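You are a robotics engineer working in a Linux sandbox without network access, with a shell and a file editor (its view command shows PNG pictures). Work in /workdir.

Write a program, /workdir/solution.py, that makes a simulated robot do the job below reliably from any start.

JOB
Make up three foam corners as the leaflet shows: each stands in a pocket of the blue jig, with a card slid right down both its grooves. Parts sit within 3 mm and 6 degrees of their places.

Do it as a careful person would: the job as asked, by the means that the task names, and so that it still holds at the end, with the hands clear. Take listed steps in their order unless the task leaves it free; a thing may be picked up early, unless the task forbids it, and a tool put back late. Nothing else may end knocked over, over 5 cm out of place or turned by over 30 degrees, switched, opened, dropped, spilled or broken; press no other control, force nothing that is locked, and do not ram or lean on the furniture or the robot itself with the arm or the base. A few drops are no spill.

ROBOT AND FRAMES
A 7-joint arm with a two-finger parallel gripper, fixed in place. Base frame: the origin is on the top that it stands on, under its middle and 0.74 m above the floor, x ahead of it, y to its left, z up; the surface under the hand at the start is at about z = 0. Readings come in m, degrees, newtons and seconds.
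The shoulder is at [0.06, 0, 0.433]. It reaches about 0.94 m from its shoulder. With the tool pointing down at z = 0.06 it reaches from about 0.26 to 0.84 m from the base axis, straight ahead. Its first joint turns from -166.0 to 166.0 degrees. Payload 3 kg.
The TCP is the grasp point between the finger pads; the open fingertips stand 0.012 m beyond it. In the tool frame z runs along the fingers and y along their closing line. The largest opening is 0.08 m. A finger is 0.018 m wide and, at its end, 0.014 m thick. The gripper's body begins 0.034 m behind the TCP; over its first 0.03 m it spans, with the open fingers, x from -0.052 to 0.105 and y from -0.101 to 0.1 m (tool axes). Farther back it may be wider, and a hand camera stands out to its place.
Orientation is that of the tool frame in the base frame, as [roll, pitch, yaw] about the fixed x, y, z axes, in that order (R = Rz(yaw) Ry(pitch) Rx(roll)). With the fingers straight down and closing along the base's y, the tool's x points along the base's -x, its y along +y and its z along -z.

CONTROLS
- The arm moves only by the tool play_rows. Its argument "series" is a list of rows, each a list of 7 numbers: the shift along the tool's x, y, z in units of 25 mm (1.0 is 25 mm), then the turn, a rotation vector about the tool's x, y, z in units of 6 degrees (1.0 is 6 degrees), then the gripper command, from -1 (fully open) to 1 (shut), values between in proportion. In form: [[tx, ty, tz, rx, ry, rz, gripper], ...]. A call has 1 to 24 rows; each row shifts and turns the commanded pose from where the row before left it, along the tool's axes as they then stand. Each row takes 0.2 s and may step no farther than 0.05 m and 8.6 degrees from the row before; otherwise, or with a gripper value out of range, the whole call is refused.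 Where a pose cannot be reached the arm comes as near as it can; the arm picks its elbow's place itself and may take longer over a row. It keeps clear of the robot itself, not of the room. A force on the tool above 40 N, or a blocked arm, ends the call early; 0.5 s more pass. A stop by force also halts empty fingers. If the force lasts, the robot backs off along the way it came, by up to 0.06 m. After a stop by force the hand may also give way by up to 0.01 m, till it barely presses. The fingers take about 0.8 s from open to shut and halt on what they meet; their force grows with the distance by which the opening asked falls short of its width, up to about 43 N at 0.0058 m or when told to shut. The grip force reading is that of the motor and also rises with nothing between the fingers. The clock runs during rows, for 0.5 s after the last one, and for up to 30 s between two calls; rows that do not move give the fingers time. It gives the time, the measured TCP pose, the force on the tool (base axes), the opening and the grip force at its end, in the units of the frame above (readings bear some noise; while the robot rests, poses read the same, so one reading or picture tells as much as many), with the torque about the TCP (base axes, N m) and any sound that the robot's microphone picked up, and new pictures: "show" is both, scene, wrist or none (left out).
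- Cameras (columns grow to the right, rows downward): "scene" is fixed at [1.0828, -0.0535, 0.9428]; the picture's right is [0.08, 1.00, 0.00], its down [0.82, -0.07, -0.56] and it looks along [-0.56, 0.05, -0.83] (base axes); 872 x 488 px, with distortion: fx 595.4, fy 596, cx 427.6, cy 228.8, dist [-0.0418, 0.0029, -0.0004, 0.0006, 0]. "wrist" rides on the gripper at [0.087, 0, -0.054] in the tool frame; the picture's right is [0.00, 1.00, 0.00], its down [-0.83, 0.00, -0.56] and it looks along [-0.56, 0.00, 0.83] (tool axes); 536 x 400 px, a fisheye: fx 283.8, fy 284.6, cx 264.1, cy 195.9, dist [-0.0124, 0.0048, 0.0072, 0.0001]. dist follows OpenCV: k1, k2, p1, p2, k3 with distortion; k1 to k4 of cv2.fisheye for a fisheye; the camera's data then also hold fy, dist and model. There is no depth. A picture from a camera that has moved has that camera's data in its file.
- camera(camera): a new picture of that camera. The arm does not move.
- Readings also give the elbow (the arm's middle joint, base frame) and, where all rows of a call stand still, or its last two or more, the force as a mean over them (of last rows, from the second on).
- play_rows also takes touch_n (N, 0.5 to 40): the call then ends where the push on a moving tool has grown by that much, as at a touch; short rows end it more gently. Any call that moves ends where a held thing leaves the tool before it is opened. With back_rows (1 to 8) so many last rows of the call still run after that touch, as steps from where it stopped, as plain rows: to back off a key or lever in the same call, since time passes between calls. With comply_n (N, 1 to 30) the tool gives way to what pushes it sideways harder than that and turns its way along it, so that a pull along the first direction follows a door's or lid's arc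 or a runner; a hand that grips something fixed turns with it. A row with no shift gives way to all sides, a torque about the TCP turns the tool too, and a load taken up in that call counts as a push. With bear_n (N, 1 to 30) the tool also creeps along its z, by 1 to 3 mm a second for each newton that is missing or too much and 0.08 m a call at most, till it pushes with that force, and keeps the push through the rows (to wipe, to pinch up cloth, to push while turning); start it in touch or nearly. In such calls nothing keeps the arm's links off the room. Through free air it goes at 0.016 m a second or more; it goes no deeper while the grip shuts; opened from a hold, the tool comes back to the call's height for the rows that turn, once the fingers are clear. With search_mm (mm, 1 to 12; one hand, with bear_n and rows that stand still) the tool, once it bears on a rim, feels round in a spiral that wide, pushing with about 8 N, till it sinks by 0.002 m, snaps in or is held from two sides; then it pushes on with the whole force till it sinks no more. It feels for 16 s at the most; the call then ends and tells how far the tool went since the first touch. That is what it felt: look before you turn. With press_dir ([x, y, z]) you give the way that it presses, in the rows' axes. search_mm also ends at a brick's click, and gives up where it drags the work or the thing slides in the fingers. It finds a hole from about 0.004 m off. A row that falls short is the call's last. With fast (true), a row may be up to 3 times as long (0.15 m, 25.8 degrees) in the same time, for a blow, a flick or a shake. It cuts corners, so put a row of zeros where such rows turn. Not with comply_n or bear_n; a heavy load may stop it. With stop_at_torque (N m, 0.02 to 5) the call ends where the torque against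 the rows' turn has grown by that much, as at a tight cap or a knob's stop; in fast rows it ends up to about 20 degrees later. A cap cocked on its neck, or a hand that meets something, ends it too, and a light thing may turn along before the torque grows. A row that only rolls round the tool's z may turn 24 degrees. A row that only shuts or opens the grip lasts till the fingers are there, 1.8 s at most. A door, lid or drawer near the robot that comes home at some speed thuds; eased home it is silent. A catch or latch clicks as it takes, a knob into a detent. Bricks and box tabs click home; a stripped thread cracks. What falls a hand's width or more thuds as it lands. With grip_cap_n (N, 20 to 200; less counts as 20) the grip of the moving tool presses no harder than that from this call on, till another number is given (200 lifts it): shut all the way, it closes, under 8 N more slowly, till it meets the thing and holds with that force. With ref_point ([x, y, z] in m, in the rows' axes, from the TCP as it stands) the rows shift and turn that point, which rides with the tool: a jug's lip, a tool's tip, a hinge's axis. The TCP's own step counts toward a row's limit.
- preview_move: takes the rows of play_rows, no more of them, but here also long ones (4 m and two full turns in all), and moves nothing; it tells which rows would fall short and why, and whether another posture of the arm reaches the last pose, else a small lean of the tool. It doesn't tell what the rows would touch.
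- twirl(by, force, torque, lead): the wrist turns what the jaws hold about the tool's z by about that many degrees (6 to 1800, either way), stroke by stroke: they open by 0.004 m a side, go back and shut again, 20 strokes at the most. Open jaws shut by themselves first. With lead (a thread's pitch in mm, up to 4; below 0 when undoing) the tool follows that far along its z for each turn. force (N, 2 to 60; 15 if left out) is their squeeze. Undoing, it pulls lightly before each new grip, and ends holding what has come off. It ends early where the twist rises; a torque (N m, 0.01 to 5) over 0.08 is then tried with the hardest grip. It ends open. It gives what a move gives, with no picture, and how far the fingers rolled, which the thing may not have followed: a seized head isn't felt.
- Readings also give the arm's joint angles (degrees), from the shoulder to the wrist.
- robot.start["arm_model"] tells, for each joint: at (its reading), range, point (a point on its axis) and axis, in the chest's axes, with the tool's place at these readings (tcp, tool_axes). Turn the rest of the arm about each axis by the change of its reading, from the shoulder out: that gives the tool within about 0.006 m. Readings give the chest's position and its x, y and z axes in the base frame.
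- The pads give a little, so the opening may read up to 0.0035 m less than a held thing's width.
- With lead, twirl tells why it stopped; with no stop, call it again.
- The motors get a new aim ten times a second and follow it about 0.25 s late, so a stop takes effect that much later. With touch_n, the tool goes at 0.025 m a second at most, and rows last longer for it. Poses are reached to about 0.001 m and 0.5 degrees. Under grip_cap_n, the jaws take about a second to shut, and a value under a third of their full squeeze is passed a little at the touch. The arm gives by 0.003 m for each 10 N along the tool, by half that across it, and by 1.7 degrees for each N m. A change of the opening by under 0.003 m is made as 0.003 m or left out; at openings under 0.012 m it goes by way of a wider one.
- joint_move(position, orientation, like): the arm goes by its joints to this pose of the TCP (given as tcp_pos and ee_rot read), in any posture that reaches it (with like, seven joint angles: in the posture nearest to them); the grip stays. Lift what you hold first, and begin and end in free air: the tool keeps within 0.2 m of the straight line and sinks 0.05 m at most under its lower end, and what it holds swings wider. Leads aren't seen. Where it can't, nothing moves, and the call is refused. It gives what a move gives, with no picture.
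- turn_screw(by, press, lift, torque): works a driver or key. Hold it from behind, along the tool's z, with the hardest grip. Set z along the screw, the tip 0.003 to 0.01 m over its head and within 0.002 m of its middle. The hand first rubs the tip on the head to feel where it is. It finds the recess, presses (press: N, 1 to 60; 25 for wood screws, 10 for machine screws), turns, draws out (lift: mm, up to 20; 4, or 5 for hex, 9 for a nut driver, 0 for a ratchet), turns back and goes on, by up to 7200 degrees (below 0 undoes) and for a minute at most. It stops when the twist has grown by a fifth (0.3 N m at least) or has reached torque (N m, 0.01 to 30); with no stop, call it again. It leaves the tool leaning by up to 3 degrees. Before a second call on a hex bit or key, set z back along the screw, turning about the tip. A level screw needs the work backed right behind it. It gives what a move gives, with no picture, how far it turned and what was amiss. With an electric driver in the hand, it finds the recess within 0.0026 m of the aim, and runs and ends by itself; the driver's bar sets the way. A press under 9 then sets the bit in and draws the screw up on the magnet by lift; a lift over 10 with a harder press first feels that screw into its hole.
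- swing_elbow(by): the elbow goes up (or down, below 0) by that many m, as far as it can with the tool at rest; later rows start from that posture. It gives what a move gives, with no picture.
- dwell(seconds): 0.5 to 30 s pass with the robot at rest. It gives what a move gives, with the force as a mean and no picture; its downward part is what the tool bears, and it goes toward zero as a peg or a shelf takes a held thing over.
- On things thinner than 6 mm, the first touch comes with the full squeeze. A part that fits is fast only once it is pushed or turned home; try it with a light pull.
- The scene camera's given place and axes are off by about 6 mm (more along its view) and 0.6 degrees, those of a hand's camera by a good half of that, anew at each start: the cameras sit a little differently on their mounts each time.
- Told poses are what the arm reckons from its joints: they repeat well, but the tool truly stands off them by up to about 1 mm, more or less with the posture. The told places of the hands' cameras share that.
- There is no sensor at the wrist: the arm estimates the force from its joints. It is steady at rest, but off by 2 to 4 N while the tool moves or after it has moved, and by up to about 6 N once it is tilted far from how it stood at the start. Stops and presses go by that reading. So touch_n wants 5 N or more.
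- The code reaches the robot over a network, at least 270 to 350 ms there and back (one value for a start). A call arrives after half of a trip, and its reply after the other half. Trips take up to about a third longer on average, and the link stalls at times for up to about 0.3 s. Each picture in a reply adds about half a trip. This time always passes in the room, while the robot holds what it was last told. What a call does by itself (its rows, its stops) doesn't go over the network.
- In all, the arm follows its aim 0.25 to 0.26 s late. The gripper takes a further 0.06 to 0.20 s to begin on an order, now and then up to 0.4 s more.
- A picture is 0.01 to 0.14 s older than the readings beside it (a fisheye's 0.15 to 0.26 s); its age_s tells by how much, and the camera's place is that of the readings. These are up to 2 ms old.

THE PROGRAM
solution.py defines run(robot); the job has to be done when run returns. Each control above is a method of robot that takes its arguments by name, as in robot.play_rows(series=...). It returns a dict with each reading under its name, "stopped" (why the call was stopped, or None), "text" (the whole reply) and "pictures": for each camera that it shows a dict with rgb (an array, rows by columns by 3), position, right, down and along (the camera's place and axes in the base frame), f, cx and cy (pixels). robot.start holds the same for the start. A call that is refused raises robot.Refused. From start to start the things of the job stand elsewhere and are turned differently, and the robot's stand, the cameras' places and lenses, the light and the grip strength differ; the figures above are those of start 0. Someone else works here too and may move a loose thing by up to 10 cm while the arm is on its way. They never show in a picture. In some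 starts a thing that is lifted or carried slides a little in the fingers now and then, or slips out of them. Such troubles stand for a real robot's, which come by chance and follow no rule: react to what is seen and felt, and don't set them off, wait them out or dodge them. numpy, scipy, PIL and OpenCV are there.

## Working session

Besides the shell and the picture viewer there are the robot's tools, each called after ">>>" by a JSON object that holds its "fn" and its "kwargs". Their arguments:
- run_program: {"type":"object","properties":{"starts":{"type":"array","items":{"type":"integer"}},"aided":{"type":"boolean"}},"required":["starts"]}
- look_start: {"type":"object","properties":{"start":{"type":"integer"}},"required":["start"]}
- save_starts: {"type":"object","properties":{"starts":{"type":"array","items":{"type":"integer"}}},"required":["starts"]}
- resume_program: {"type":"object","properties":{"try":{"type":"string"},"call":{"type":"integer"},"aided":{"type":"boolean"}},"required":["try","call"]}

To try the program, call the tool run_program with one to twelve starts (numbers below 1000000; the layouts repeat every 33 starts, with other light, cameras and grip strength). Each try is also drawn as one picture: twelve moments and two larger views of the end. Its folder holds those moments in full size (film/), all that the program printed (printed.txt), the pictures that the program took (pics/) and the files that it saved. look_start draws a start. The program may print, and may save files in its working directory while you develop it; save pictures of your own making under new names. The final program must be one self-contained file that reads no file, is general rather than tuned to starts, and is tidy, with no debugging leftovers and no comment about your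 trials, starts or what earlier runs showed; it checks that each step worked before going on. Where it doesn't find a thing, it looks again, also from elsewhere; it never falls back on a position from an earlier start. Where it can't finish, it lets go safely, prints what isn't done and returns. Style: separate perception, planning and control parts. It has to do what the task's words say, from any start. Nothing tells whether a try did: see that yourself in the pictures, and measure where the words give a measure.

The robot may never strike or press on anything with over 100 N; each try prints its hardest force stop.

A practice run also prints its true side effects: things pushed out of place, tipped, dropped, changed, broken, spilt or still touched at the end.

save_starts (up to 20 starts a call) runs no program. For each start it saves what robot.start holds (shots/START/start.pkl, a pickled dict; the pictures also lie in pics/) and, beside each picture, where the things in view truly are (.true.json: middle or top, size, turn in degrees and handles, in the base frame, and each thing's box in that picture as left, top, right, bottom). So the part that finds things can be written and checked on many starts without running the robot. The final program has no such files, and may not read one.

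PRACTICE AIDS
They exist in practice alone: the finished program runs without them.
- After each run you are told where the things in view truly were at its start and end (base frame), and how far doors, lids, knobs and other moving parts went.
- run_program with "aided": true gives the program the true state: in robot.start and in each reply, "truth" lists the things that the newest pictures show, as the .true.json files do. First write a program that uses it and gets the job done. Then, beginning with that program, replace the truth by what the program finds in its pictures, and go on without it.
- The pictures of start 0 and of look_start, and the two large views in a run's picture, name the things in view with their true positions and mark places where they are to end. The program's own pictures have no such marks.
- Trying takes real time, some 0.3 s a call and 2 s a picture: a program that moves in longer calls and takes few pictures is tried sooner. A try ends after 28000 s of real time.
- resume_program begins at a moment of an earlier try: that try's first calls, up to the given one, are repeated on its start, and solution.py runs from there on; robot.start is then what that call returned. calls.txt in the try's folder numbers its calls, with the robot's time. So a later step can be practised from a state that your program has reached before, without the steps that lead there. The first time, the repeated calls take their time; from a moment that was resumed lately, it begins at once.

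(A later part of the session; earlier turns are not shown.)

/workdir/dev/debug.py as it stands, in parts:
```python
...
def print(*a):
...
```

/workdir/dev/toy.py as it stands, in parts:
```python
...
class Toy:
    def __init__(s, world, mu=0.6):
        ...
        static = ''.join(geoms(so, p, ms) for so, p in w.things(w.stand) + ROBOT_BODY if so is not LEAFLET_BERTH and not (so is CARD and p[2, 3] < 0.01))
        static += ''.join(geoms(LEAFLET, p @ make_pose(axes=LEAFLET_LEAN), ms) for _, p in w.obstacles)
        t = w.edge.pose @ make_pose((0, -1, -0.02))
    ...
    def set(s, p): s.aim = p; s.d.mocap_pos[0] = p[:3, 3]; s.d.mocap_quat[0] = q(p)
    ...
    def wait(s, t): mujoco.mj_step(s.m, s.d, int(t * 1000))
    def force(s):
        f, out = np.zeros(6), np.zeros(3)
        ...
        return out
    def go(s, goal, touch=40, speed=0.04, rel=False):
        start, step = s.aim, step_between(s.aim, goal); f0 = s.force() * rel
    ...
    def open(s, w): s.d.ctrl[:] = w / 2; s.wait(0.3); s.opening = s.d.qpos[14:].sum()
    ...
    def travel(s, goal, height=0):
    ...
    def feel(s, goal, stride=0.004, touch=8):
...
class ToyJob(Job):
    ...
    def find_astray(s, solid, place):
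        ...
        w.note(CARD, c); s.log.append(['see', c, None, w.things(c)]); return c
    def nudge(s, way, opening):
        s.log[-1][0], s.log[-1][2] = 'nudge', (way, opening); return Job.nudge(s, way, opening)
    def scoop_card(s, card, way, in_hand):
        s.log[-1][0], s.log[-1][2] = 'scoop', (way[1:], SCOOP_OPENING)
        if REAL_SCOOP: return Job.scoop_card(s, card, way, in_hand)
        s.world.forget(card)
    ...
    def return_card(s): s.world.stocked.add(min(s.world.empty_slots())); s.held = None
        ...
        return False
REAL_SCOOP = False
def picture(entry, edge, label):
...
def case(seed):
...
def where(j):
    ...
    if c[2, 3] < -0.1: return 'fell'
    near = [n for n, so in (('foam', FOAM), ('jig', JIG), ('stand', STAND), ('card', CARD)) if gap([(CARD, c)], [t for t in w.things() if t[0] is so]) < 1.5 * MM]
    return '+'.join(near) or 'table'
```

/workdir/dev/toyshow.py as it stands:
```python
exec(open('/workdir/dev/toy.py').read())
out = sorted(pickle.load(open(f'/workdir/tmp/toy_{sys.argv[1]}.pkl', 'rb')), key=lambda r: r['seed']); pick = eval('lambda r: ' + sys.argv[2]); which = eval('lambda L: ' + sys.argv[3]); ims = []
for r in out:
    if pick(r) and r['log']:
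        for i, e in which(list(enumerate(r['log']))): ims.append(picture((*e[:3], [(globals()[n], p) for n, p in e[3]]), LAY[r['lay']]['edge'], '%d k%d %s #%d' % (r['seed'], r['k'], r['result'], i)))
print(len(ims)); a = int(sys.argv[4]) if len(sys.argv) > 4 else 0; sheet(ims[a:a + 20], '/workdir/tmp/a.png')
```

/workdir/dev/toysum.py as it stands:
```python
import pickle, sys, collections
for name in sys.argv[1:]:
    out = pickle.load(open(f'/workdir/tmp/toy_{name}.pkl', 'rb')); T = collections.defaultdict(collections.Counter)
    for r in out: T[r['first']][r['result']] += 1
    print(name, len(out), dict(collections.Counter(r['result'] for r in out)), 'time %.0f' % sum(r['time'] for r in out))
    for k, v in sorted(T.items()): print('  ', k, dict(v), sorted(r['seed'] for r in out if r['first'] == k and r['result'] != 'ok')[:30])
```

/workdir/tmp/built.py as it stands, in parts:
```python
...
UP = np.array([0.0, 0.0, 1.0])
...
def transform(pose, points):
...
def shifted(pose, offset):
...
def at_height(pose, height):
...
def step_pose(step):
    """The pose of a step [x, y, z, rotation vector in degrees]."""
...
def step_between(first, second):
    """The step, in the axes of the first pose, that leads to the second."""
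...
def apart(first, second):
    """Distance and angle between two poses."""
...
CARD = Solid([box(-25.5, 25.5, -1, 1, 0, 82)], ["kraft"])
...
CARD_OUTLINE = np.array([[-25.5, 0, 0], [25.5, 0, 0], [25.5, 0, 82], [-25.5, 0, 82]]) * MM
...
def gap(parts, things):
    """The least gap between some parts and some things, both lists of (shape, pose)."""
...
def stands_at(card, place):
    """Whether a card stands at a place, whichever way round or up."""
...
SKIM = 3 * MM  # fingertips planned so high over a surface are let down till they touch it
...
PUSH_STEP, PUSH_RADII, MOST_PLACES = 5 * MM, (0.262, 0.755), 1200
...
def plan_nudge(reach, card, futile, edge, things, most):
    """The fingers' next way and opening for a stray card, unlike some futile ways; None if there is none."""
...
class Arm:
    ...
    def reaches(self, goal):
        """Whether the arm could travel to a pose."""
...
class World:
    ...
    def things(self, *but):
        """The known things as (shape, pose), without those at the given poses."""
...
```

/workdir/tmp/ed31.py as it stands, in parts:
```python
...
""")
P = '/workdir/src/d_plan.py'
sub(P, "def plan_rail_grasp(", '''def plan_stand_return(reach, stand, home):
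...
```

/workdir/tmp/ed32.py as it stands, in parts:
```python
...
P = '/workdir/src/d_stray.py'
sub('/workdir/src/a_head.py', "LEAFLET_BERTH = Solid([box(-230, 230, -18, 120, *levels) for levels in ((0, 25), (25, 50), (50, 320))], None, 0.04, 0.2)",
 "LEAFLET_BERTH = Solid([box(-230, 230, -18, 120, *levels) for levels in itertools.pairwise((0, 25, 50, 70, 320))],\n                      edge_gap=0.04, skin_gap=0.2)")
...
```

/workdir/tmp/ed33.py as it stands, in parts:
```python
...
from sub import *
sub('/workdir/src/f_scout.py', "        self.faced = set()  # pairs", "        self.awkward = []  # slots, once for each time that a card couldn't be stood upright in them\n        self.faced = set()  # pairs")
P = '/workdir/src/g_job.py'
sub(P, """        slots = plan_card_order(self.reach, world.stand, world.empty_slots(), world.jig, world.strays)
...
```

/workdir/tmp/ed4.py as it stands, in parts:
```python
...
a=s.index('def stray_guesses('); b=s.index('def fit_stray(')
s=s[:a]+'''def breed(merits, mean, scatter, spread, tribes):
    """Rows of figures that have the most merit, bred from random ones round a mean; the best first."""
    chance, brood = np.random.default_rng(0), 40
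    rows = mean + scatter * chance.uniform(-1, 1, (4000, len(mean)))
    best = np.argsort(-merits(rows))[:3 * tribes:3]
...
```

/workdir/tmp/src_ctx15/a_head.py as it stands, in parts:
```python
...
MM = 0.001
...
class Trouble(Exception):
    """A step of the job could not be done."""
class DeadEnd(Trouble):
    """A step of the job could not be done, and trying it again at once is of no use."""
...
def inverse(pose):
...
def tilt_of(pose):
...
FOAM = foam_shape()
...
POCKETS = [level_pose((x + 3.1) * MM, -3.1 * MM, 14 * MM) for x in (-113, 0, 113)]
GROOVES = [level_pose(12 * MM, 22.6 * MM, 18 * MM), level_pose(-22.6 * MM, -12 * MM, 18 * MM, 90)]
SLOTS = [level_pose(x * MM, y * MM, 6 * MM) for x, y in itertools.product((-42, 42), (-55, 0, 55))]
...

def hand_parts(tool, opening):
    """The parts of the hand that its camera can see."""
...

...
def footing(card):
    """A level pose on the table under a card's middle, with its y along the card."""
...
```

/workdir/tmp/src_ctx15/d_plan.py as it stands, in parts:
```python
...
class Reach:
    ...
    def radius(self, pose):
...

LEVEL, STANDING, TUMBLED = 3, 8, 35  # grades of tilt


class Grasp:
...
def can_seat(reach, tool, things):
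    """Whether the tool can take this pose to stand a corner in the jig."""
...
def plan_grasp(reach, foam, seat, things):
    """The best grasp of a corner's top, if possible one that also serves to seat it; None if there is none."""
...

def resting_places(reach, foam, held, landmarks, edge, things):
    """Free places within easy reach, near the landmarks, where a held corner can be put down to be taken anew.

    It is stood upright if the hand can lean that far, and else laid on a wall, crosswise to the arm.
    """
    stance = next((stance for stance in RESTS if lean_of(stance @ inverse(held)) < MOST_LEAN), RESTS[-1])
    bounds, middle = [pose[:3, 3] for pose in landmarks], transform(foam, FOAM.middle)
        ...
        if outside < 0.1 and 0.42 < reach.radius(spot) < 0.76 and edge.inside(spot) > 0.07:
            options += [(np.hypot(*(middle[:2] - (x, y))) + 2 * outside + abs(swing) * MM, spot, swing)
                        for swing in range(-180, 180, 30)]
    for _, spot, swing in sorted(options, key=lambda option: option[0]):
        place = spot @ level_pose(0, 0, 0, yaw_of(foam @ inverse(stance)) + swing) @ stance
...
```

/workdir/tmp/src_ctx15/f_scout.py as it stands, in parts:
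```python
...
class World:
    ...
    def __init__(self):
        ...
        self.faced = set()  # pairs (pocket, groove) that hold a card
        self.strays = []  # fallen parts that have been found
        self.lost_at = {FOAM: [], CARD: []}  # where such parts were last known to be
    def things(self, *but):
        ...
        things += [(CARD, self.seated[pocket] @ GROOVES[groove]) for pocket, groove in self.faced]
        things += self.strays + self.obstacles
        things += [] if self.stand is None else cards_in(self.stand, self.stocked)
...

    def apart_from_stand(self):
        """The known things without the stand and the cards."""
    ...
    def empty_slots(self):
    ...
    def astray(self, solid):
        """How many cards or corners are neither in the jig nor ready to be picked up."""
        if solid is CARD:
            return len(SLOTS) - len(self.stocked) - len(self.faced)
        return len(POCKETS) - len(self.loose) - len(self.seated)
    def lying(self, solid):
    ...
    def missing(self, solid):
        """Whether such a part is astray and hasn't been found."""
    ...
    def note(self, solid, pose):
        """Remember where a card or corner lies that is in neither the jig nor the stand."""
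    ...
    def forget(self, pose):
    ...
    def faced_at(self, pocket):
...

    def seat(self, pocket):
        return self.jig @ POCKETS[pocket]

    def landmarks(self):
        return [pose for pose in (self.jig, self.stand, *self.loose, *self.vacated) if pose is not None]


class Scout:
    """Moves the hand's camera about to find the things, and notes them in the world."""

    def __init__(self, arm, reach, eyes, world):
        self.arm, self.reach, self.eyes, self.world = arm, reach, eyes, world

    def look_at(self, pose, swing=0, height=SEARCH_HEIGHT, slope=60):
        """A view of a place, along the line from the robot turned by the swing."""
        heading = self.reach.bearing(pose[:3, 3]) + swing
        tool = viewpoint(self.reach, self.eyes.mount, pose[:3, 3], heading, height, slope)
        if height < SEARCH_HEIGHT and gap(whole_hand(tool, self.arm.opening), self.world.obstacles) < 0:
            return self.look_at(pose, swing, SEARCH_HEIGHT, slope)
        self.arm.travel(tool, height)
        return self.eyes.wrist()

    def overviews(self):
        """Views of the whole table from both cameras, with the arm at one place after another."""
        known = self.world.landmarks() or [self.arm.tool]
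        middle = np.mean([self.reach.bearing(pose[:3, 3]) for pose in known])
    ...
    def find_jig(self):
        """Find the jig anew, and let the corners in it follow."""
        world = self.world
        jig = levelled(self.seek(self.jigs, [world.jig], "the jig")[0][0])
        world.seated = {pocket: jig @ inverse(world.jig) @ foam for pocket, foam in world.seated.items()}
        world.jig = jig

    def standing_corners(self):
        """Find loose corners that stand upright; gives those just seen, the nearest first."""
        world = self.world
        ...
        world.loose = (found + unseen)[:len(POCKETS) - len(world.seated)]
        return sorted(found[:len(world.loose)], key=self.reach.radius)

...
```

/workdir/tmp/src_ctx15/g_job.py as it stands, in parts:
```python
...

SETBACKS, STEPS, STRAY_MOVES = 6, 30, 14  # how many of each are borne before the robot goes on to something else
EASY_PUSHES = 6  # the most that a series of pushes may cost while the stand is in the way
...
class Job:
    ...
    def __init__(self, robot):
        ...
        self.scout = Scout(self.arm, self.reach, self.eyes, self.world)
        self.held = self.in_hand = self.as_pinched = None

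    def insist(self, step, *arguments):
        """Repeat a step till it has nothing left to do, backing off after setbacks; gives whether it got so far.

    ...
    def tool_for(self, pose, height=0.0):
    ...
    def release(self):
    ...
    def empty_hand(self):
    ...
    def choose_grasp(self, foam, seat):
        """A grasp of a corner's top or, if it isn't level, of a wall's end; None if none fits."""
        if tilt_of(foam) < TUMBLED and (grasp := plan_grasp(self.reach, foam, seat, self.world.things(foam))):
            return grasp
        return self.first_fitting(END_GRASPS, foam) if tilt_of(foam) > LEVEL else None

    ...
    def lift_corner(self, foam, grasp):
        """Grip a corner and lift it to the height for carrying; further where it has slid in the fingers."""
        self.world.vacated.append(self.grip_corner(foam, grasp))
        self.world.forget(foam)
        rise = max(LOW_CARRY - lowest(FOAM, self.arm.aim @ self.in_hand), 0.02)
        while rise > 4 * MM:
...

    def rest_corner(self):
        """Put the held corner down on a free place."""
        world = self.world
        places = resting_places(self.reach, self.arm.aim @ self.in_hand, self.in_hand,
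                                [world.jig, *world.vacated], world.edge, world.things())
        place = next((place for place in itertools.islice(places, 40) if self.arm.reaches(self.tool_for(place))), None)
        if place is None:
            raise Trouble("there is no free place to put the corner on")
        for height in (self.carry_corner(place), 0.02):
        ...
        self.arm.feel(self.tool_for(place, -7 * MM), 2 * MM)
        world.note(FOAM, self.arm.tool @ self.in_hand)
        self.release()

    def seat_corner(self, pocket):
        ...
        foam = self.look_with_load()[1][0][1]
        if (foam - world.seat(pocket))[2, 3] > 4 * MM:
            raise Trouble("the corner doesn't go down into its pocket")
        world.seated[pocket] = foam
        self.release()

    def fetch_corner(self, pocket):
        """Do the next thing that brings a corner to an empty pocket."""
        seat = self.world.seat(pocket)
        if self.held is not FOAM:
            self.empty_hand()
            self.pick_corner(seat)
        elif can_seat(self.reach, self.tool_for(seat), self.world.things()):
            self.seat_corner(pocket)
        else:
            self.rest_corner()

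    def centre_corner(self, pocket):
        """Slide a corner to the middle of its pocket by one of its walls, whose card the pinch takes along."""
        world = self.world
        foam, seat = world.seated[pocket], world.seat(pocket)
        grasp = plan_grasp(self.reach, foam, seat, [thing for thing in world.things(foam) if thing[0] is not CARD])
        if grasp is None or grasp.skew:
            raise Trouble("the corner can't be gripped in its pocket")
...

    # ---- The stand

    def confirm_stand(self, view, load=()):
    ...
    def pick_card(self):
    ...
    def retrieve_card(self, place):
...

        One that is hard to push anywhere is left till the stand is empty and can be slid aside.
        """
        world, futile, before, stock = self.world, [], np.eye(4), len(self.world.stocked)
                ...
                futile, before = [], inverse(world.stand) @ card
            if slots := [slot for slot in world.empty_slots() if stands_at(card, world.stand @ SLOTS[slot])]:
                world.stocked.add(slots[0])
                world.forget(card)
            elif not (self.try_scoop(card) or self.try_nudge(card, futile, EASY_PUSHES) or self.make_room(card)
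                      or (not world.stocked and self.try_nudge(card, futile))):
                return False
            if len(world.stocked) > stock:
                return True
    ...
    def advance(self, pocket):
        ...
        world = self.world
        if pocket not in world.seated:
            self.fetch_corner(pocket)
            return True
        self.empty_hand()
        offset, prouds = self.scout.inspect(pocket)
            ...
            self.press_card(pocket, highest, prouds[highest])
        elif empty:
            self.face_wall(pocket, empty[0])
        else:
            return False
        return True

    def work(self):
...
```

View /workdir/tmp/a.png

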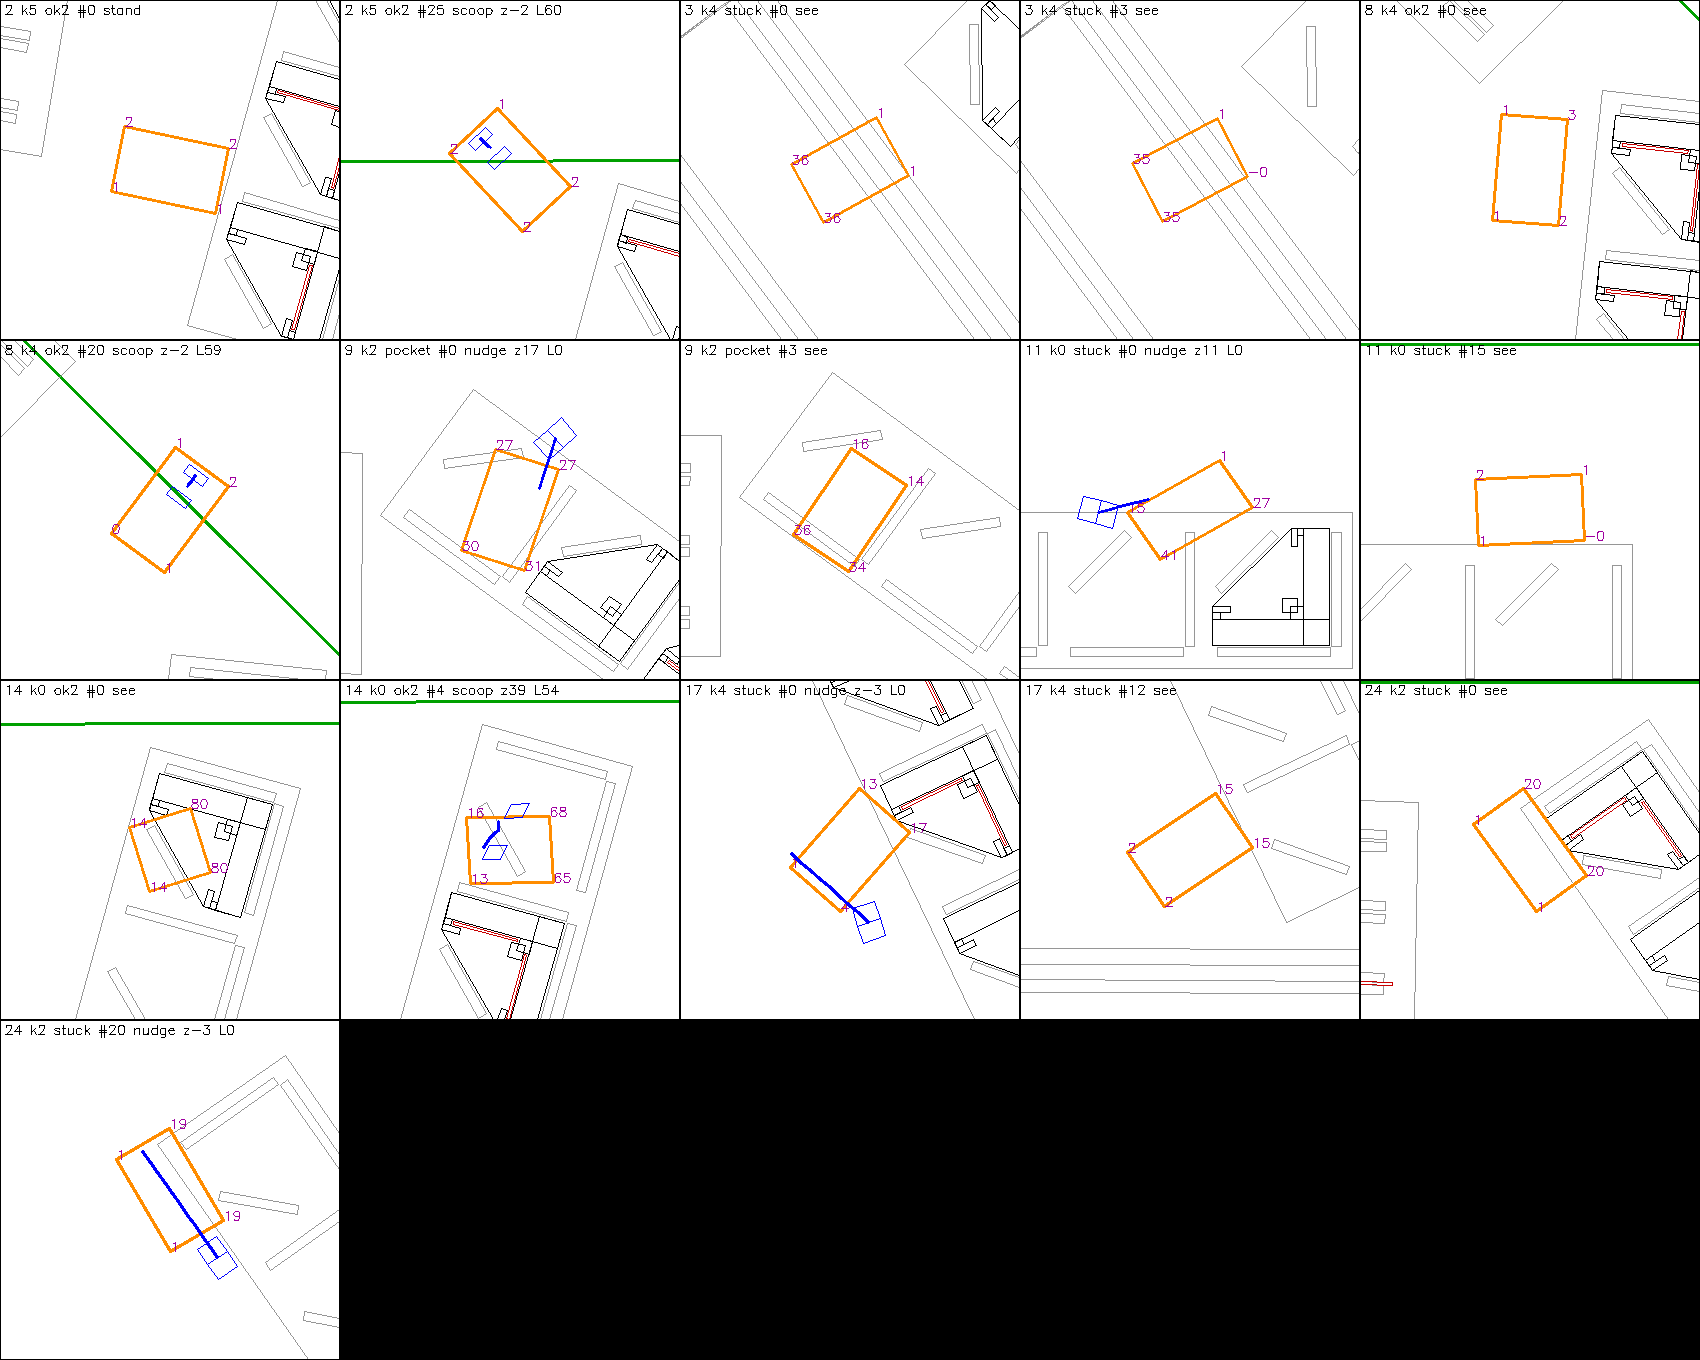

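```bash
cd /workdir && cat > tmp/t.py <<'EOF'
exec(open('/workdir/dev/toy.py').read())
j = case(16); a = j.arm; w = j.world
card = j.find_astray(CARD, None); way, opening = plan_nudge(j.reach, card, [], w.edge, w.things(card), 99)
a.open(opening); a.travel(at_height(way[0], 0.115)); print(a.feel(shifted(way[0], 3 * SKIM * UP)), a.feel(way[0]), a.force(), a.tool[2, 3], a.aim[2, 3])
z = a.aim[2, 3]
for p in way[1:]:
    s0 = a.aim; st = step_between(s0, at_height(p, z))
    for k in range(1, 11):
        a.set(s0 @ step_pose(st * k / 10)); a.wait(0.04)
        if k % 3 == 0: print(a.force(), (a.tool - a.aim)[:3, 3] * 1e3, apart(a.tool, a.aim)[1].round(1), transform(a.card, CARD.middle) * 1e3)
EOF
python3 tmp/t.py | head -30; grep -n "LEAFLET" src/c_stray.py src/c_find.py
```

```text
0.0007338037466164047 0.0007003702962200364 [0. 0. 0.] 0.039700370294451746 0.039
[0. 0. 0.] [ 0.34 -0.38 -0.  ] 0.0 [ 48.82 440.45  18.4 ]
[0. 0. 0.] [ 0.34 -0.38 -0.  ] 0.0 [ 48.48 440.83  18.23]
[0. 0. 0.] [ 0.35 -0.38 -0.  ] 0.0 [ 46.16 443.35  17.2 ]
[ 0.04 -0.03  0.01] [ 0.35 -0.38 -0.  ] 0.0 [ 43.09 446.55  16.05]
[ 0.02 -0.03 -0.01] [ 0.35 -0.38 -0.  ] 0.0 [ 40.84 448.92  15.31]
[ 0.04 -0.04 -0.01] [ 0.35 -0.38 -0.  ] 0.0 [ 38.61 451.24  14.66]
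[0. 0. 0.] [ 0.35 -0.38  0.  ] 0.0 [ 35.89 454.04  13.94]
[0. 0. 0.] [ 0.35 -0.38  0.  ] 0.0 [ 34.05 455.93  13.5 ]
[0. 0. 0.] [ 0.34 -0.37  0.  ] 0.0 [ 34.05 455.93  13.5 ]
[0. 0. 0.] [ 0.34 -0.37  0.  ] 0.0 [ 34.05 455.93  13.5 ]
[0. 0. 0.] [ 0.34 -0.37  0.  ] 0.0 [ 34.05 455.93  13.5 ]
[0. 0. 0.] [ 0.34 -0.37  0.  ] 0.0 [ 34.05 455.93  13.5 ]
[0. 0. 0.] [ 0.34 -0.37  0.  ] 0.0 [ 34.05 455.93  13.5 ]
[0. 0. 0.] [ 0.34 -0.37  0.  ] 0.0 [ 34.05 455.93  13.5 ]
[0. 0. 0.] [ 0.34 -0.37  0.  ] 0.0 [ 34.05 455.93  13.5 ]
[0. 0. 0.] [ 0.34 -0.37  0.  ] 0.0 [ 34.04 455.94  13.5 ]
[0. 0. 0.] [ 0.34 -0.37  0.  ] 0.0 [ 34.04 455.94  13.5 ]
[0. 0. 0.] [ 0.34 -0.37  0.  ] 0.0 [ 34.04 455.94  13.5 ]
[0. 0. 0.] [ 0.34 -0.37  0.  ] 0.0 [ 34.04 455.94  13.5 ]
[0. 0. 0.] [ 0.34 -0.37  0.  ] 0.0 [ 34.04 455.94  13.49]
[0. 0. 0.] [ 0.34 -0.37  0.  ] 0.0 [ 34.04 455.94  13.49]
[0. 0. 0.] [ 0.34 -0.37  0.  ] 0.0 [ 34.04 455.94  13.49]
[0. 0. 0.] [ 0.34 -0.37  0.  ] 0.0 [ 34.04 455.94  13.49]
[0. 0. 0.] [ 0.34 -0.37  0.  ] 0.0 [ 34.04 455.95  13.49]
src/c_stray.py:128:        axes = Rotation.from_rotvec(rows[:, 2:] * UP, degrees=True).as_matrix() @ LEAFLET_LEAN
src/c_stray.py:136:    face = LEAFLET.edge_points[LEAFLET.edge_points[:, 1] == 0][::5]
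src/c_stray.py:137:    rims = [LEAFLET.middle + (face - LEAFLET.middle) * scale for scale in (0.9, 1.1)]
src/c_stray.py:140:    guesses = distinct([level_pose(x, y, 0, yaw) @ make_pose(axes=LEAFLET_LEAN) for x, y, yaw in rows])
src/c_stray.py:141:    fits = [locate(view, LEAFLET, guess, doubts(12, 12, 1, 2), (), slide_ranges(18, 5, 3)) for guess in guesses[:6]]
```

```bash
cd /workdir && sed -i 's/geoms(LEAFLET, p @ make_pose(axes=LEAFLET_LEAN), ms)/geoms(LEAFLET, p, ms)/; s/< 1.5 \* MM\]$/< 2.5 * MM]/' dev/toy.py && sed -i 's/j = case(16); a = j.arm; w = j.world/j = case(29); a = j.arm; w = j.world; j.make_room(j.find_astray(CARD, None))/' tmp/t.py && python3 tmp/t.py | head -24
```

```text
0.0007354887222265331 0.002998704458191455 [0.  0.  6.2] 0.011998704457786325 0.009
[0. 0. 0.] [ 0.53 -1.12  3.  ] 0.0 [289.54 325.36   1.  ]
[0. 0. 0.] [ 0.53 -1.14  3.  ] 0.0 [289.54 325.36   1.  ]
[0. 0. 0.] [ 0.54 -1.14  3.  ] 0.0 [289.54 325.36   1.  ]
[0. 0. 0.] [ 0.54 -1.15  3.  ] 0.0 [288.85 327.05   0.99]
[ 1.14 -2.41 10.66] [ 0.54 -1.15  3.  ] 0.0 [287.79 329.44   1.  ]
[ 1.17 -2.48 10.66] [ 0.54 -1.15  3.  ] 0.0 [286.61 331.8    1.  ]
[ 0.04 -0.1   0.03] [ 0.54 -1.15  3.  ] 0.0 [284.93 334.99   1.  ]
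[ 1.18 -2.47 10.66] [ 0.54 -1.15  3.  ] 0.0 [283.69 337.39   1.  ]
[ 0.02 -0.03  0.01] [ 0.54 -1.15  3.  ] 0.0 [282.36 339.78   1.  ]
[ 1.16 -2.48 10.66] [ 0.54 -1.15  3.  ] 0.0 [280.55 343.02   0.99]
[ 1.3  -2.79 12.31] [ 0.54 -1.15  3.  ] 0.0 [279.26 345.73   1.  ]
[0. 0. 0.] [ 0.54 -1.15  3.  ] 0.0 [277.99 348.44   0.98]
[ 1.15 -2.42 10.71] [ 0.54 -1.15  3.  ] 0.0 [276.26 352.1    0.98]
[0. 0. 0.] [ 0.54 -1.15  3.  ] 0.0 [274.98 354.76   1.  ]
[ 0.06 -0.14  0.04] [ 0.54 -1.15  3.  ] 0.0 [273.69 357.48   0.99]
[ 0.78 -1.66  7.18] [ 0.54 -1.15  3.  ] 0.0 [271.98 361.08   1.  ]
[ 1.26 -2.69 11.82] [ 0.54 -1.15  3.  ] 0.0 [270.67 363.79   1.  ]
[ 1.03 -2.2   9.7 ] [ 0.54 -1.15  3.  ] 0.0 [269.38 366.48   1.  ]
[ 0.76 -1.63  7.17] [ 0.54 -1.15  3.  ] 0.0 [267.67 370.09   1.01]
[ 0.07 -0.16  0.04] [ 0.54 -1.15  3.  ] 0.0 [266.35 372.81   1.  ]
[ 1.03 -2.19  9.69] [ 0.54 -1.15  3.  ] 0.0 [265.07 375.52   0.99]
[ 0.08 -0.18  0.05] [ 0.54 -1.15  3.  ] 0.0 [263.35 379.13   1.  ]
[0. 0. 0.] [ 0.54 -1.15  3.  ] 0.0 [262.06 381.88   0.99]
```

```bash
cd /workdir && python3 - <<'EOF'
s = open('dev/toy.py').read()
a, b = s.index("    def force(s):"), s.index("    def go(s,")
s = s[:a] + "    def force(s): return 2800 * (s.d.qpos[7:10] - s.aim[:3, 3] + 0.029 * s.d.qvel[6:9])\n" + s[b:]
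s = s.replace("""    def nudge(s, way, opening):
""", """    def nudge(s, way, opening):
        c = s.log[-1][1]
        if QUICK and transform(s.arm.card, CARD_OUTLINE)[:, 2].max() < 0.003 and gap([(CARD, s.arm.card)], s.world.things(c)) > 0.012:
            s.log[-1][0], s.log[-1][2] = 'easy', (way, opening); s.return_card(); return 0.0
""").replace("REAL_SCOOP = False", "REAL_SCOOP = False; QUICK = True; MOST_PLACES = 500")
open('dev/toy.py', 'w').write(s)
EOF
nohup python3 dev/toyrun.py base "range(240)" > tmp/toy.out 2>&1 &
sleep 575; python3 dev/toysum.py base
```

```text
base 80 {'ok': 57, 'stuck': 8, 'pocket': 4, 'fell': 2, 'ok2': 9} time 1057
   fell {'fell': 2} [10, 13]
   foam {'ok': 2, 'ok2': 2} [56, 79]
   foam+card {'ok': 2} []
   foam+jig {'ok2': 6, 'ok': 1, 'stuck': 2, 'pocket': 1} [14, 24, 32, 40, 61, 68, 69, 75, 76]
   jig {'ok': 5, 'pocket': 3, 'stuck': 2, 'ok2': 1} [9, 11, 31, 42, 47, 62]
   jig+stand {'ok': 1} []
   stand {'ok': 27, 'stuck': 1} [60]
   stand+card {'ok': 4} []
   table {'stuck': 3, 'ok': 15} [3, 36, 57]
```

```bash
cd /workdir && sleep 500; python3 dev/toysum.py base; python3 dev/toyshow.py base "r['result'] in ('stuck','pocket')" "L[-1:]"
```

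```text
base 140 {'ok': 99, 'stuck': 13, 'pocket': 5, 'fell': 2, 'ok2': 21} time 2138
   fell {'fell': 2} [10, 13]
   foam {'ok': 3, 'ok2': 4, 'stuck': 1} [56, 79, 94, 96, 124]
   foam+card {'ok': 2} []
   foam+jig {'ok2': 10, 'ok': 4, 'stuck': 4, 'pocket': 1} [14, 24, 32, 40, 61, 68, 69, 75, 76, 86, 89, 112, 116, 131, 140]
   jig {'ok': 12, 'pocket': 4, 'stuck': 3, 'ok2': 4} [9, 11, 31, 42, 47, 62, 88, 97, 109, 121, 135]
   jig+stand {'ok': 3} []
   stand {'ok': 44, 'stuck': 2} [60, 98]
   stand+card {'ok': 7, 'ok2': 1} [108]
   table {'stuck': 3, 'ok': 24, 'ok2': 2} [3, 36, 57, 119, 129]
18
```

View /workdir/tmp/a.png

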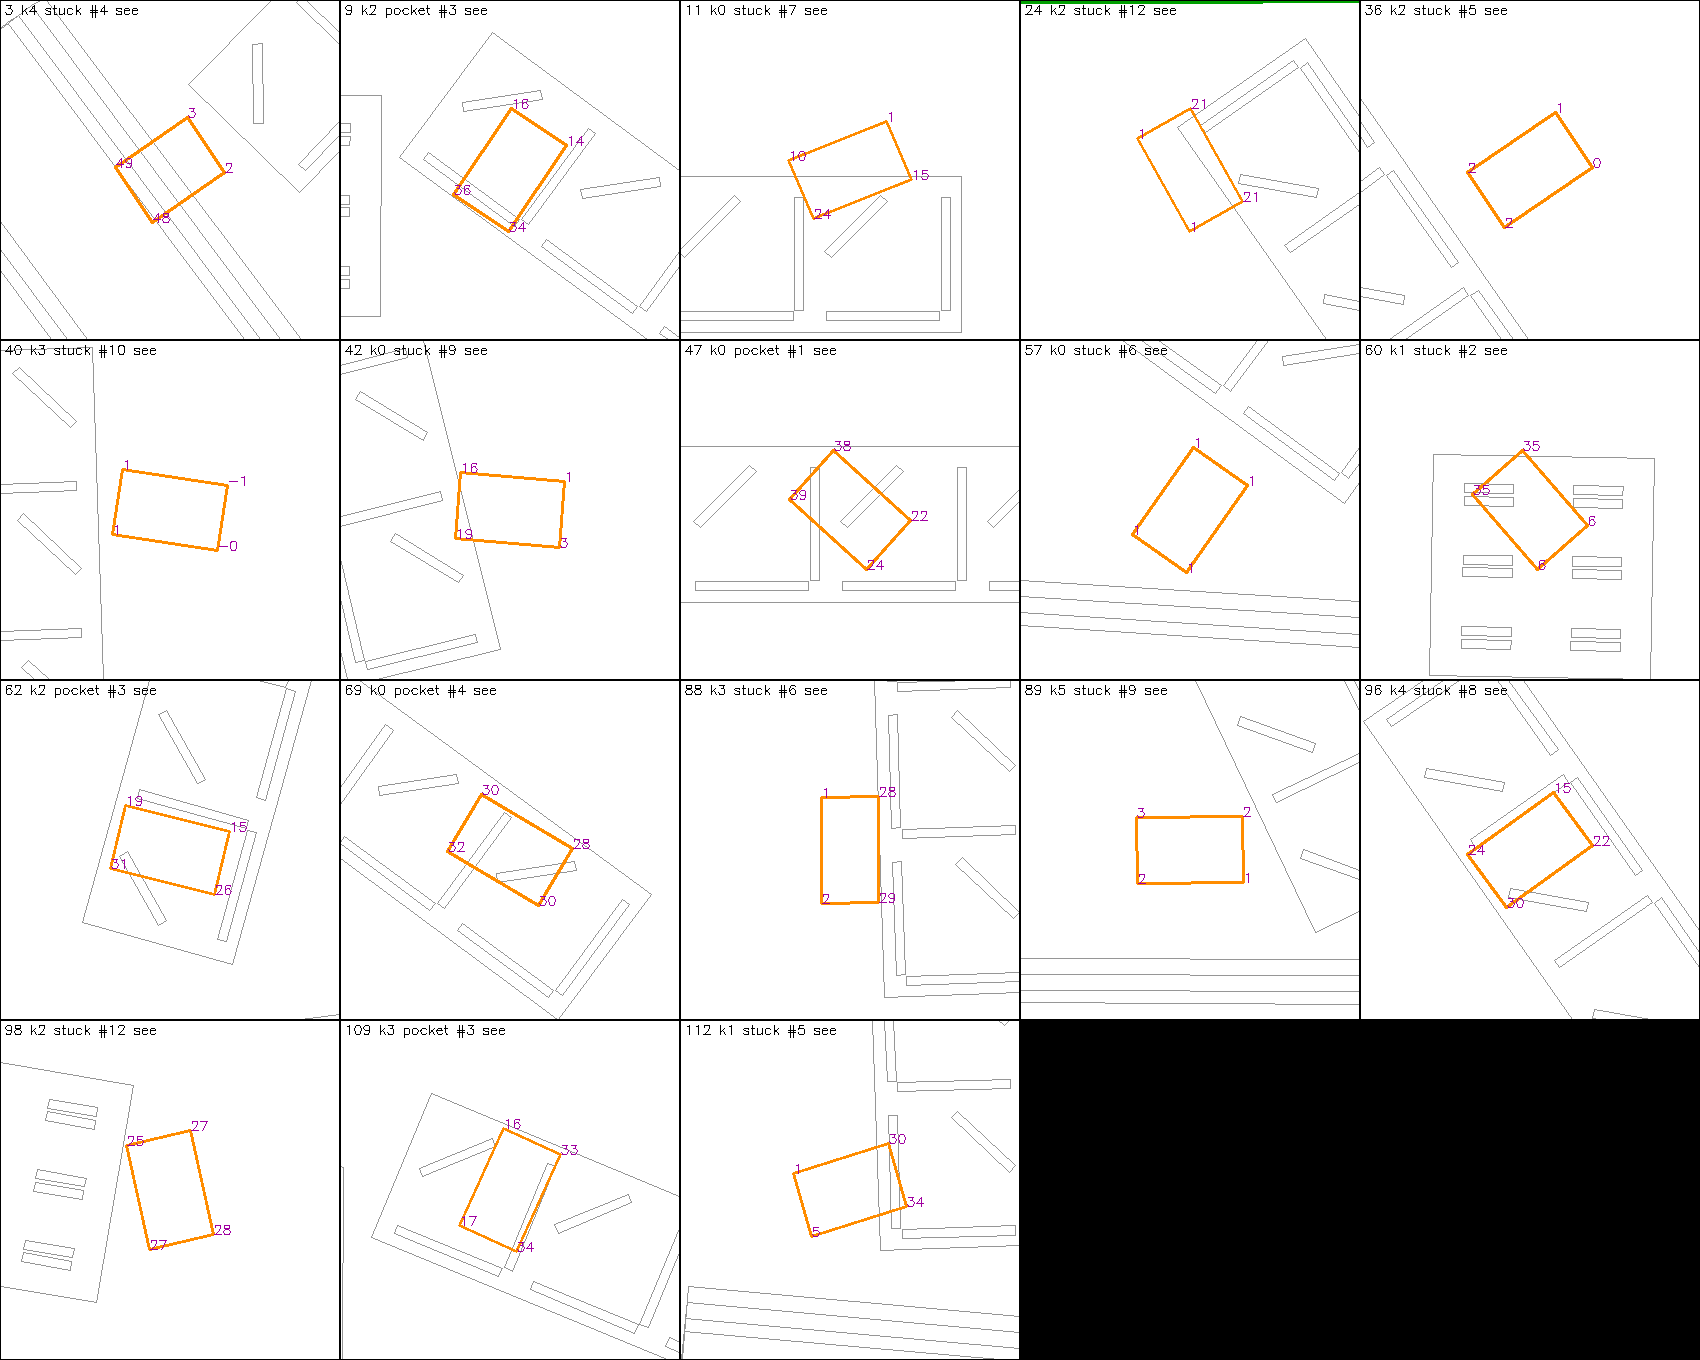

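```bash
cd /workdir && pkill -f toyrun; python3 dev/toysum.py base | head -1; cat > tmp/ed42.py <<'EOF'
def sub(path, old, new):
    s = open(path).read(); assert s.count(old) == 1, (path, old, s.count(old)); open(path, 'w').write(s.replace(old, new))
F, G, D, A = 'src/f_scout.py', 'src/g_job.py', 'src/d_plan.py', 'src/a_head.py'
sub(A, '''def hand_parts(tool, opening):''', '''def cards_lining(foam, grooves):
    return [(CARD, foam @ GROOVES[i]) for i in grooves]


def hand_parts(tool, opening):''')
sub(F, '''        self.strays = []  # fallen''', '''        self.cleared = set()  # pockets whose corners have been set aside for a while
        self.aside = []  # the cards in those corners
        self.strays = []  # fallen''')
sub(F, '''things += self.strays + self.obstacles''', '''things += self.aside + self.strays + self.obstacles''')
sub(F, '''return len(SLOTS) - len(self.stocked) - len(self.faced)''', '''return len(SLOTS) - len(self.stocked) - len(self.faced) - len(self.aside)''')
sub(F, '''    def seat(self, pocket):
        return self.jig @ POCKETS[pocket]
''', '''    def seat(self, pocket):
        return self.jig @ POCKETS[pocket]

    def blocks(self, card, pockets):
        """Whether a card lies where a corner is to be lowered into one of these pockets."""
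        ways_in = [(FOAM, shifted(self.seat(pocket), rise * UP)) for pocket in pockets if pocket not in self.seated
                   for rise in (0, 0.015, 0.03)]
        return gap([(CARD, card)], ways_in) < MM

    def lining(self, foam):
        """The cards in a corner that has been set aside, by their grooves."""
        return {groove: card for groove, card in itertools.product(range(len(GROOVES)), self.aside)
                if apart(card[1], foam @ GROOVES[groove])[0] < 0.02}

    def take_corner(self, foam):
        """Note that a corner has left its place, in or out of the jig; gives its grooves that hold a card."""
        for pocket in [pocket for pocket, pose in self.seated.items() if pose is foam]:
            self.aside += cards_lining(self.seated.pop(pocket), [groove for _, groove in self.faced_at(pocket)])
            self.faced -= self.faced_at(pocket)
            self.cleared.add(pocket)
        lining = self.lining(foam)
        self.aside = [card for card in self.aside if all(card is not other for other in lining.values())]
        self.forget(foam)
        return list(lining)
''')
sub(F, '''gives those just seen, the nearest first."""''', '''gives those just seen, the fullest and then the nearest first."""''')
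sub(F, '''return sorted(found[:len(world.loose)], key=self.reach.radius)''', '''return sorted(found[:len(world.loose)], key=lambda foam: self.reach.radius(foam) - len(world.lining(foam)))''')
sub(G, '''self.held = self.in_hand = self.as_pinched = None
''', '''self.held = self.in_hand = self.as_pinched = None
        self.lining = []  # the grooves of a held corner that hold a card
        self.clearings = 0  # how often a corner has been set aside
''')
sub(G, '''        self.world.vacated.append(self.grip_corner(foam, grasp))
        self.world.forget(foam)
''', '''        self.world.vacated.append(self.grip_corner(foam, grasp))
        self.lining = self.world.take_corner(foam)
''')
sub(G, '''        if tilt_of(foam) < TUMBLED and (grasp := plan_grasp(self.reach, foam, seat, self.world.things(foam))):
            return grasp
''', '''        if tilt_of(foam) < TUMBLED and (grasp := plan_grasp(self.reach, foam, seat, self.world.about(foam))):
            return grasp
''')
sub(F, '''    def apart_from_stand(self):''', '''    def about(self, foam):
        """The known things without a corner and the cards in its grooves."""
        return [(solid, pose) for solid, pose in self.things(foam)
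                if solid is not CARD or all(apart(pose, foam @ groove)[0] > 0.02 for groove in GROOVES)]

    def apart_from_stand(self):''')
sub(G, '''        world.note(FOAM, self.arm.tool @ self.in_hand)
        self.release()''', '''        world.note(FOAM, self.arm.tool @ self.in_hand)
        world.aside += cards_lining(self.arm.tool @ self.in_hand, self.lining)
        self.release()''')
sub(G, '''        if (foam - world.seat(pocket))[2, 3] > 4 * MM:
            raise Trouble("the corner doesn't go down into its pocket")
        world.seated[pocket] = foam
        self.release()

    def fetch_corner(self, pocket):
        """Do the next thing that brings a corner to an empty pocket."""
        seat = self.world.seat(pocket)
        if self.held is not FOAM:
''', '''        if (foam - world.seat(pocket))[2, 3] > 4 * MM:
            if world.missing(CARD) and not self.lining:
                self.rest_corner()
                self.scout.find_astray(CARD, world.seat(pocket))
            raise Trouble("the corner doesn't go down into its pocket")
        world.seated[pocket] = foam
        world.faced |= {(pocket, groove) for groove in self.lining}
        world.cleared.discard(pocket)
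        self.release()

    def fetch_corner(self, pocket):
        """Do the next thing that brings a corner to an empty pocket."""
        world, seat = self.world, self.world.seat(pocket)
        if cards := [card for card in world.lying(CARD) if world.blocks(card, [pocket])]:
            self.empty_hand()
            if not self.retrieve_card(cards[0]) and any(world.blocks(card, [pocket]) for card in world.lying(CARD)):
                raise DeadEnd("a card lies in the pocket")
        elif self.held is not FOAM:
''')
sub(G, '''        elif can_seat(self.reach, self.tool_for(seat), self.world.things()):
            self.seat_corner''', '''        elif can_seat(self.reach, self.tool_for(seat), world.things()):
            self.seat_corner''')
sub(G, '''        grasp = plan_grasp(self.reach, foam, seat, [thing for thing in world.things(foam) if thing[0] is not CARD])
''', '''        grasp = plan_grasp(self.reach, foam, seat, world.about(foam))
''')
sub(G, '''    # ---- The stand
''', '''    def set_corner_aside(self, card):
        """Lift the seated corner nearest to a stray card out of the hand's way; gives whether there was one."""
        world, place = self.world, footing(card)
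        for pocket, foam in sorted(world.seated.items(), key=lambda pair: apart(pair[1], place)[0]):
            if self.clearings < CLEARINGS and apart(foam, place)[0] < ELBOW_ROOM:
                grasp = plan_grasp(self.reach, foam, world.seat(pocket), world.about(foam))
                if grasp is not None and not grasp.skew and self.resting_place(foam, grasp.held) is not None:
                    self.clearings += 1
                    self.lift_corner(foam, grasp)
                    self.rest_corner()
                    return True
        return False

    # ---- The stand
''')
sub(G, '''    def rest_corner(self):
        """Put the held corner down on a free place."""
        world = self.world
        places = resting_places(self.reach, self.arm.aim @ self.in_hand, self.in_hand,
                                [world.jig, *world.vacated], world.edge, world.things())
        place = next((place for place in itertools.islice(places, 40) if self.arm.reaches(self.tool_for(place))), None)
        if place is None:
''', '''    def resting_place(self, foam, in_hand):
        """A free place within reach for a corner that is held so; None if there is none."""
        world = self.world
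        places = resting_places(self.reach, foam, in_hand, [world.jig, *world.vacated], world.edge, world.about(foam),
                                world.lying(CARD))
        return next((pose for pose in itertools.islice(places, 40) if self.arm.reaches(pose @ inverse(in_hand))), None)

    def rest_corner(self):
        """Put the held corner down on a free place."""
        world = self.world
        if (place := self.resting_place(self.arm.aim @ self.in_hand, self.in_hand)) is None:
''')
sub(D, '''def resting_places(reach, foam, held, landmarks, edge, things):''', '''def resting_places(reach, foam, held, landmarks, edge, things, stray_cards):''')
sub(D, '''    It is stood upright if the hand can lean that far, and else laid on a wall, crosswise to the arm.
''', '''    It is stood upright if the hand can lean that far, and else laid on a wall, crosswise to the arm.
    Places that leave the hand room round stray cards come first.
''')
sub(D, '''            options += [(np.hypot(*(middle[:2] - (x, y))) + 2 * outside + abs(swing) * MM, spot, swing)
                        for swing in range(-180, 180, 30)]
''', '''            cramp = sum(max(0, ELBOW_ROOM + 0.04 - apart(spot, footing(card))[0]) for card in stray_cards)
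            options += [(np.hypot(*(middle[:2] - (x, y))) + 2 * outside + 5 * cramp + abs(swing) * MM, spot, swing)
                        for swing in range(-180, 180, 30)]
''')
sub(D, '''LEVEL, STANDING, TUMBLED = 3, 8, 35  # grades of tilt
''', '''LEVEL, STANDING, TUMBLED = 3, 8, 35  # grades of tilt
ELBOW_ROOM = 0.22  # a corner this near to a stray card may be in the hand's way
''')
sub(G, '''SETBACKS, STEPS, STRAY_MOVES = 6, 30, 14  # how many of each are borne before the robot goes on to something else''',
       '''SETBACKS, STEPS, STRAY_MOVES, CLEARINGS = 6, 40, 20, 6  # how many of each are borne before the robot gives up''')
sub(G, '''        One that is hard to push anywhere is left till the stand is empty and can be slid aside.
''', '''        One that is hard to get at is left till the stand is empty and can be slid aside, unless it blocks a pocket.
''')
sub(G, '''            if slots := [slot for slot in world.empty_slots() if stands_at(card, world.stand @ SLOTS[slot])]:
                world.stocked.add(slots[0])
                world.forget(card)
            elif not (self.try_scoop(card) or self.try_nudge(card, futile, EASY_PUSHES) or self.make_room(card)
                      or (not world.stocked and self.try_nudge(card, futile))):
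                return False
''', '''            urgent = not world.stocked or world.blocks(card, range(len(POCKETS)))
            if slots := [slot for slot in world.empty_slots() if stands_at(card, world.stand @ SLOTS[slot])]:
                world.stocked.add(slots[0])
                world.forget(card)
            elif not (self.try_scoop(card) or self.try_nudge(card, futile, EASY_PUSHES) or self.make_room(card)
                      or (urgent and (self.try_nudge(card, futile) or self.set_corner_aside(card)))):
                return False
''')
sub(G, '''        world = self.world
        if world.astray(CARD):
            self.restock()
        self.pick_card()
''', '''        world = self.world
        self.pick_card()
''')
sub(G, '''        if pocket not in world.seated:
            self.fetch_corner(pocket)
            return True
''', '''        if unfilled := world.cleared | {pocket} - set(world.seated):
            self.fetch_corner(min(unfilled))
            return True
''')
sub(G, '''        elif empty:
            self.face_wall(pocket, empty[0])
''', '''        elif empty:
            if world.astray(CARD):
                self.restock()
            if not world.cleared:
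                self.face_wall(pocket, empty[0])
''')
EOF
python3 tmp/ed42.py && sed -n '/^def fit_held_corner/,/^def fit_held_card/p' src/c_find.py; python3 dev/lint.py | tail -20
```

```text
base 150 {'ok': 103, 'stuck': 14, 'pocket': 5, 'fell': 3, 'ok2': 25} time 2415
def fit_held_corner(view, foam):
    """A held corner's pose, wherever it has slid or swung between the pads; None if it doesn't show."""
    stages = [(doubts(slide / 2, slide / 2, max(swing, skew) / 4, 2 + skew / 6),
               {0: (slide * MM, step * MM), 2: (slide * MM, step * MM), 3: (skew, step), 4: (swing, step)})
              for slide, swing, skew, step in ((10, 12, 0, 1.5), (22, 40, 0, 2.5), (21, 15, 21, 3), (24, 100, 0, 4))]
    pose, merit = locate_by_stages(view, FOAM, foam, stages, SURE, pivot=inverse(foam) @ view.tool)
    return pose if merit > LIKELY else None


def strip_along(view, start, end, before):
    """The picture, free of its tint, on a strip from before one point to another: half a pixel a sample."""
    first, last = view.project(np.array([start, end]))
    way = unit(last - first)
    along, across = np.arange(-before, np.linalg.norm(last - first), 0.5), np.arange(-14, 14.1, 0.5)
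    pixels = first + along[:, None, None] * way + across[None, :, None] * way[::-1] * [1, -1]
    return view.sample(view.image, pixels) / np.exp(view.cast), pixels


def ridge_of(values, distance):
    """How far each value of a strip exceeds those at a distance on either side of it."""
    return values - np.maximum(np.roll(values, distance, axis=1), np.roll(values, -distance, axis=1))


def line_start(ridge, pixels, least):
    """The pixel where a thin line begins that runs on to the strip's end; None if there is no such line."""
    column = np.maximum(ridge[len(ridge) // 2:], 0).mean(axis=0).argmax()
    if not 8 <= column < ridge.shape[1] - 8:
        return None
    strength = ridge[:, column - 4:column + 5].max(axis=1)
    present = strength > least
    row = int((np.cumsum(~present) - np.cumsum(present)).argmax())
    if present[row:].mean() < 0.6 or not 8 <= row < len(ridge) - 30:
        return None
    rising = np.clip(strength[row - 8:row + 8] / np.median(strength[row + 6:row + 24]), 0, 1)
    weights = np.maximum(ridge[row + 4:row + 40, column - 8:column + 9], 0).sum(axis=0)
    middle = weights @ pixels[row + 7, column - 8:column + 9] / weights.sum()
    return middle + (0.5 - rising.sum()) * (pixels[1, 0] - pixels[0, 0])


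def card_tip(view, card):
    """The pixel of the near low corner of a card in the fingers, which is seen edge on."""
    strip, pixels = strip_along(view, *transform(card, [CARD_TIP, (CARD_TIP + CARD_SHOULDER) / 2]), 40)
    return line_start(ridge_of(np.maximum(strip[..., 0] - strip[..., 2], 0), 13), pixels, 9)


def card_heel(view, card):
    """The pixel of the far top corner of a card in the fingers."""
    strip, pixels = strip_along(view, *transform(card, [CARD_HEEL, CARD_SHOULDER]), 14)
    levels = np.log(strip + 8)
    brown, dark = ridge_of(levels[..., 0] - levels[..., 2], 10), ridge_of(-levels[..., 1], 10)
    return line_start(np.minimum(np.maximum(brown, 0.4 * dark), 0.3), pixels, 0.12)


def fit_held_card(view, card):
UNUSED ['run']
DUP set()
NODOC ['merits', 'merits', 'line_up', 'line_up']
TIGHT 41 turn(axis, degrees):
TIGHT 308 placed(pose, parts):
TIGHT 368 ramp(values, low, hi
TIGHT 662 Kind:
TIGHT 773 table_outline(view):
2970 lines
```

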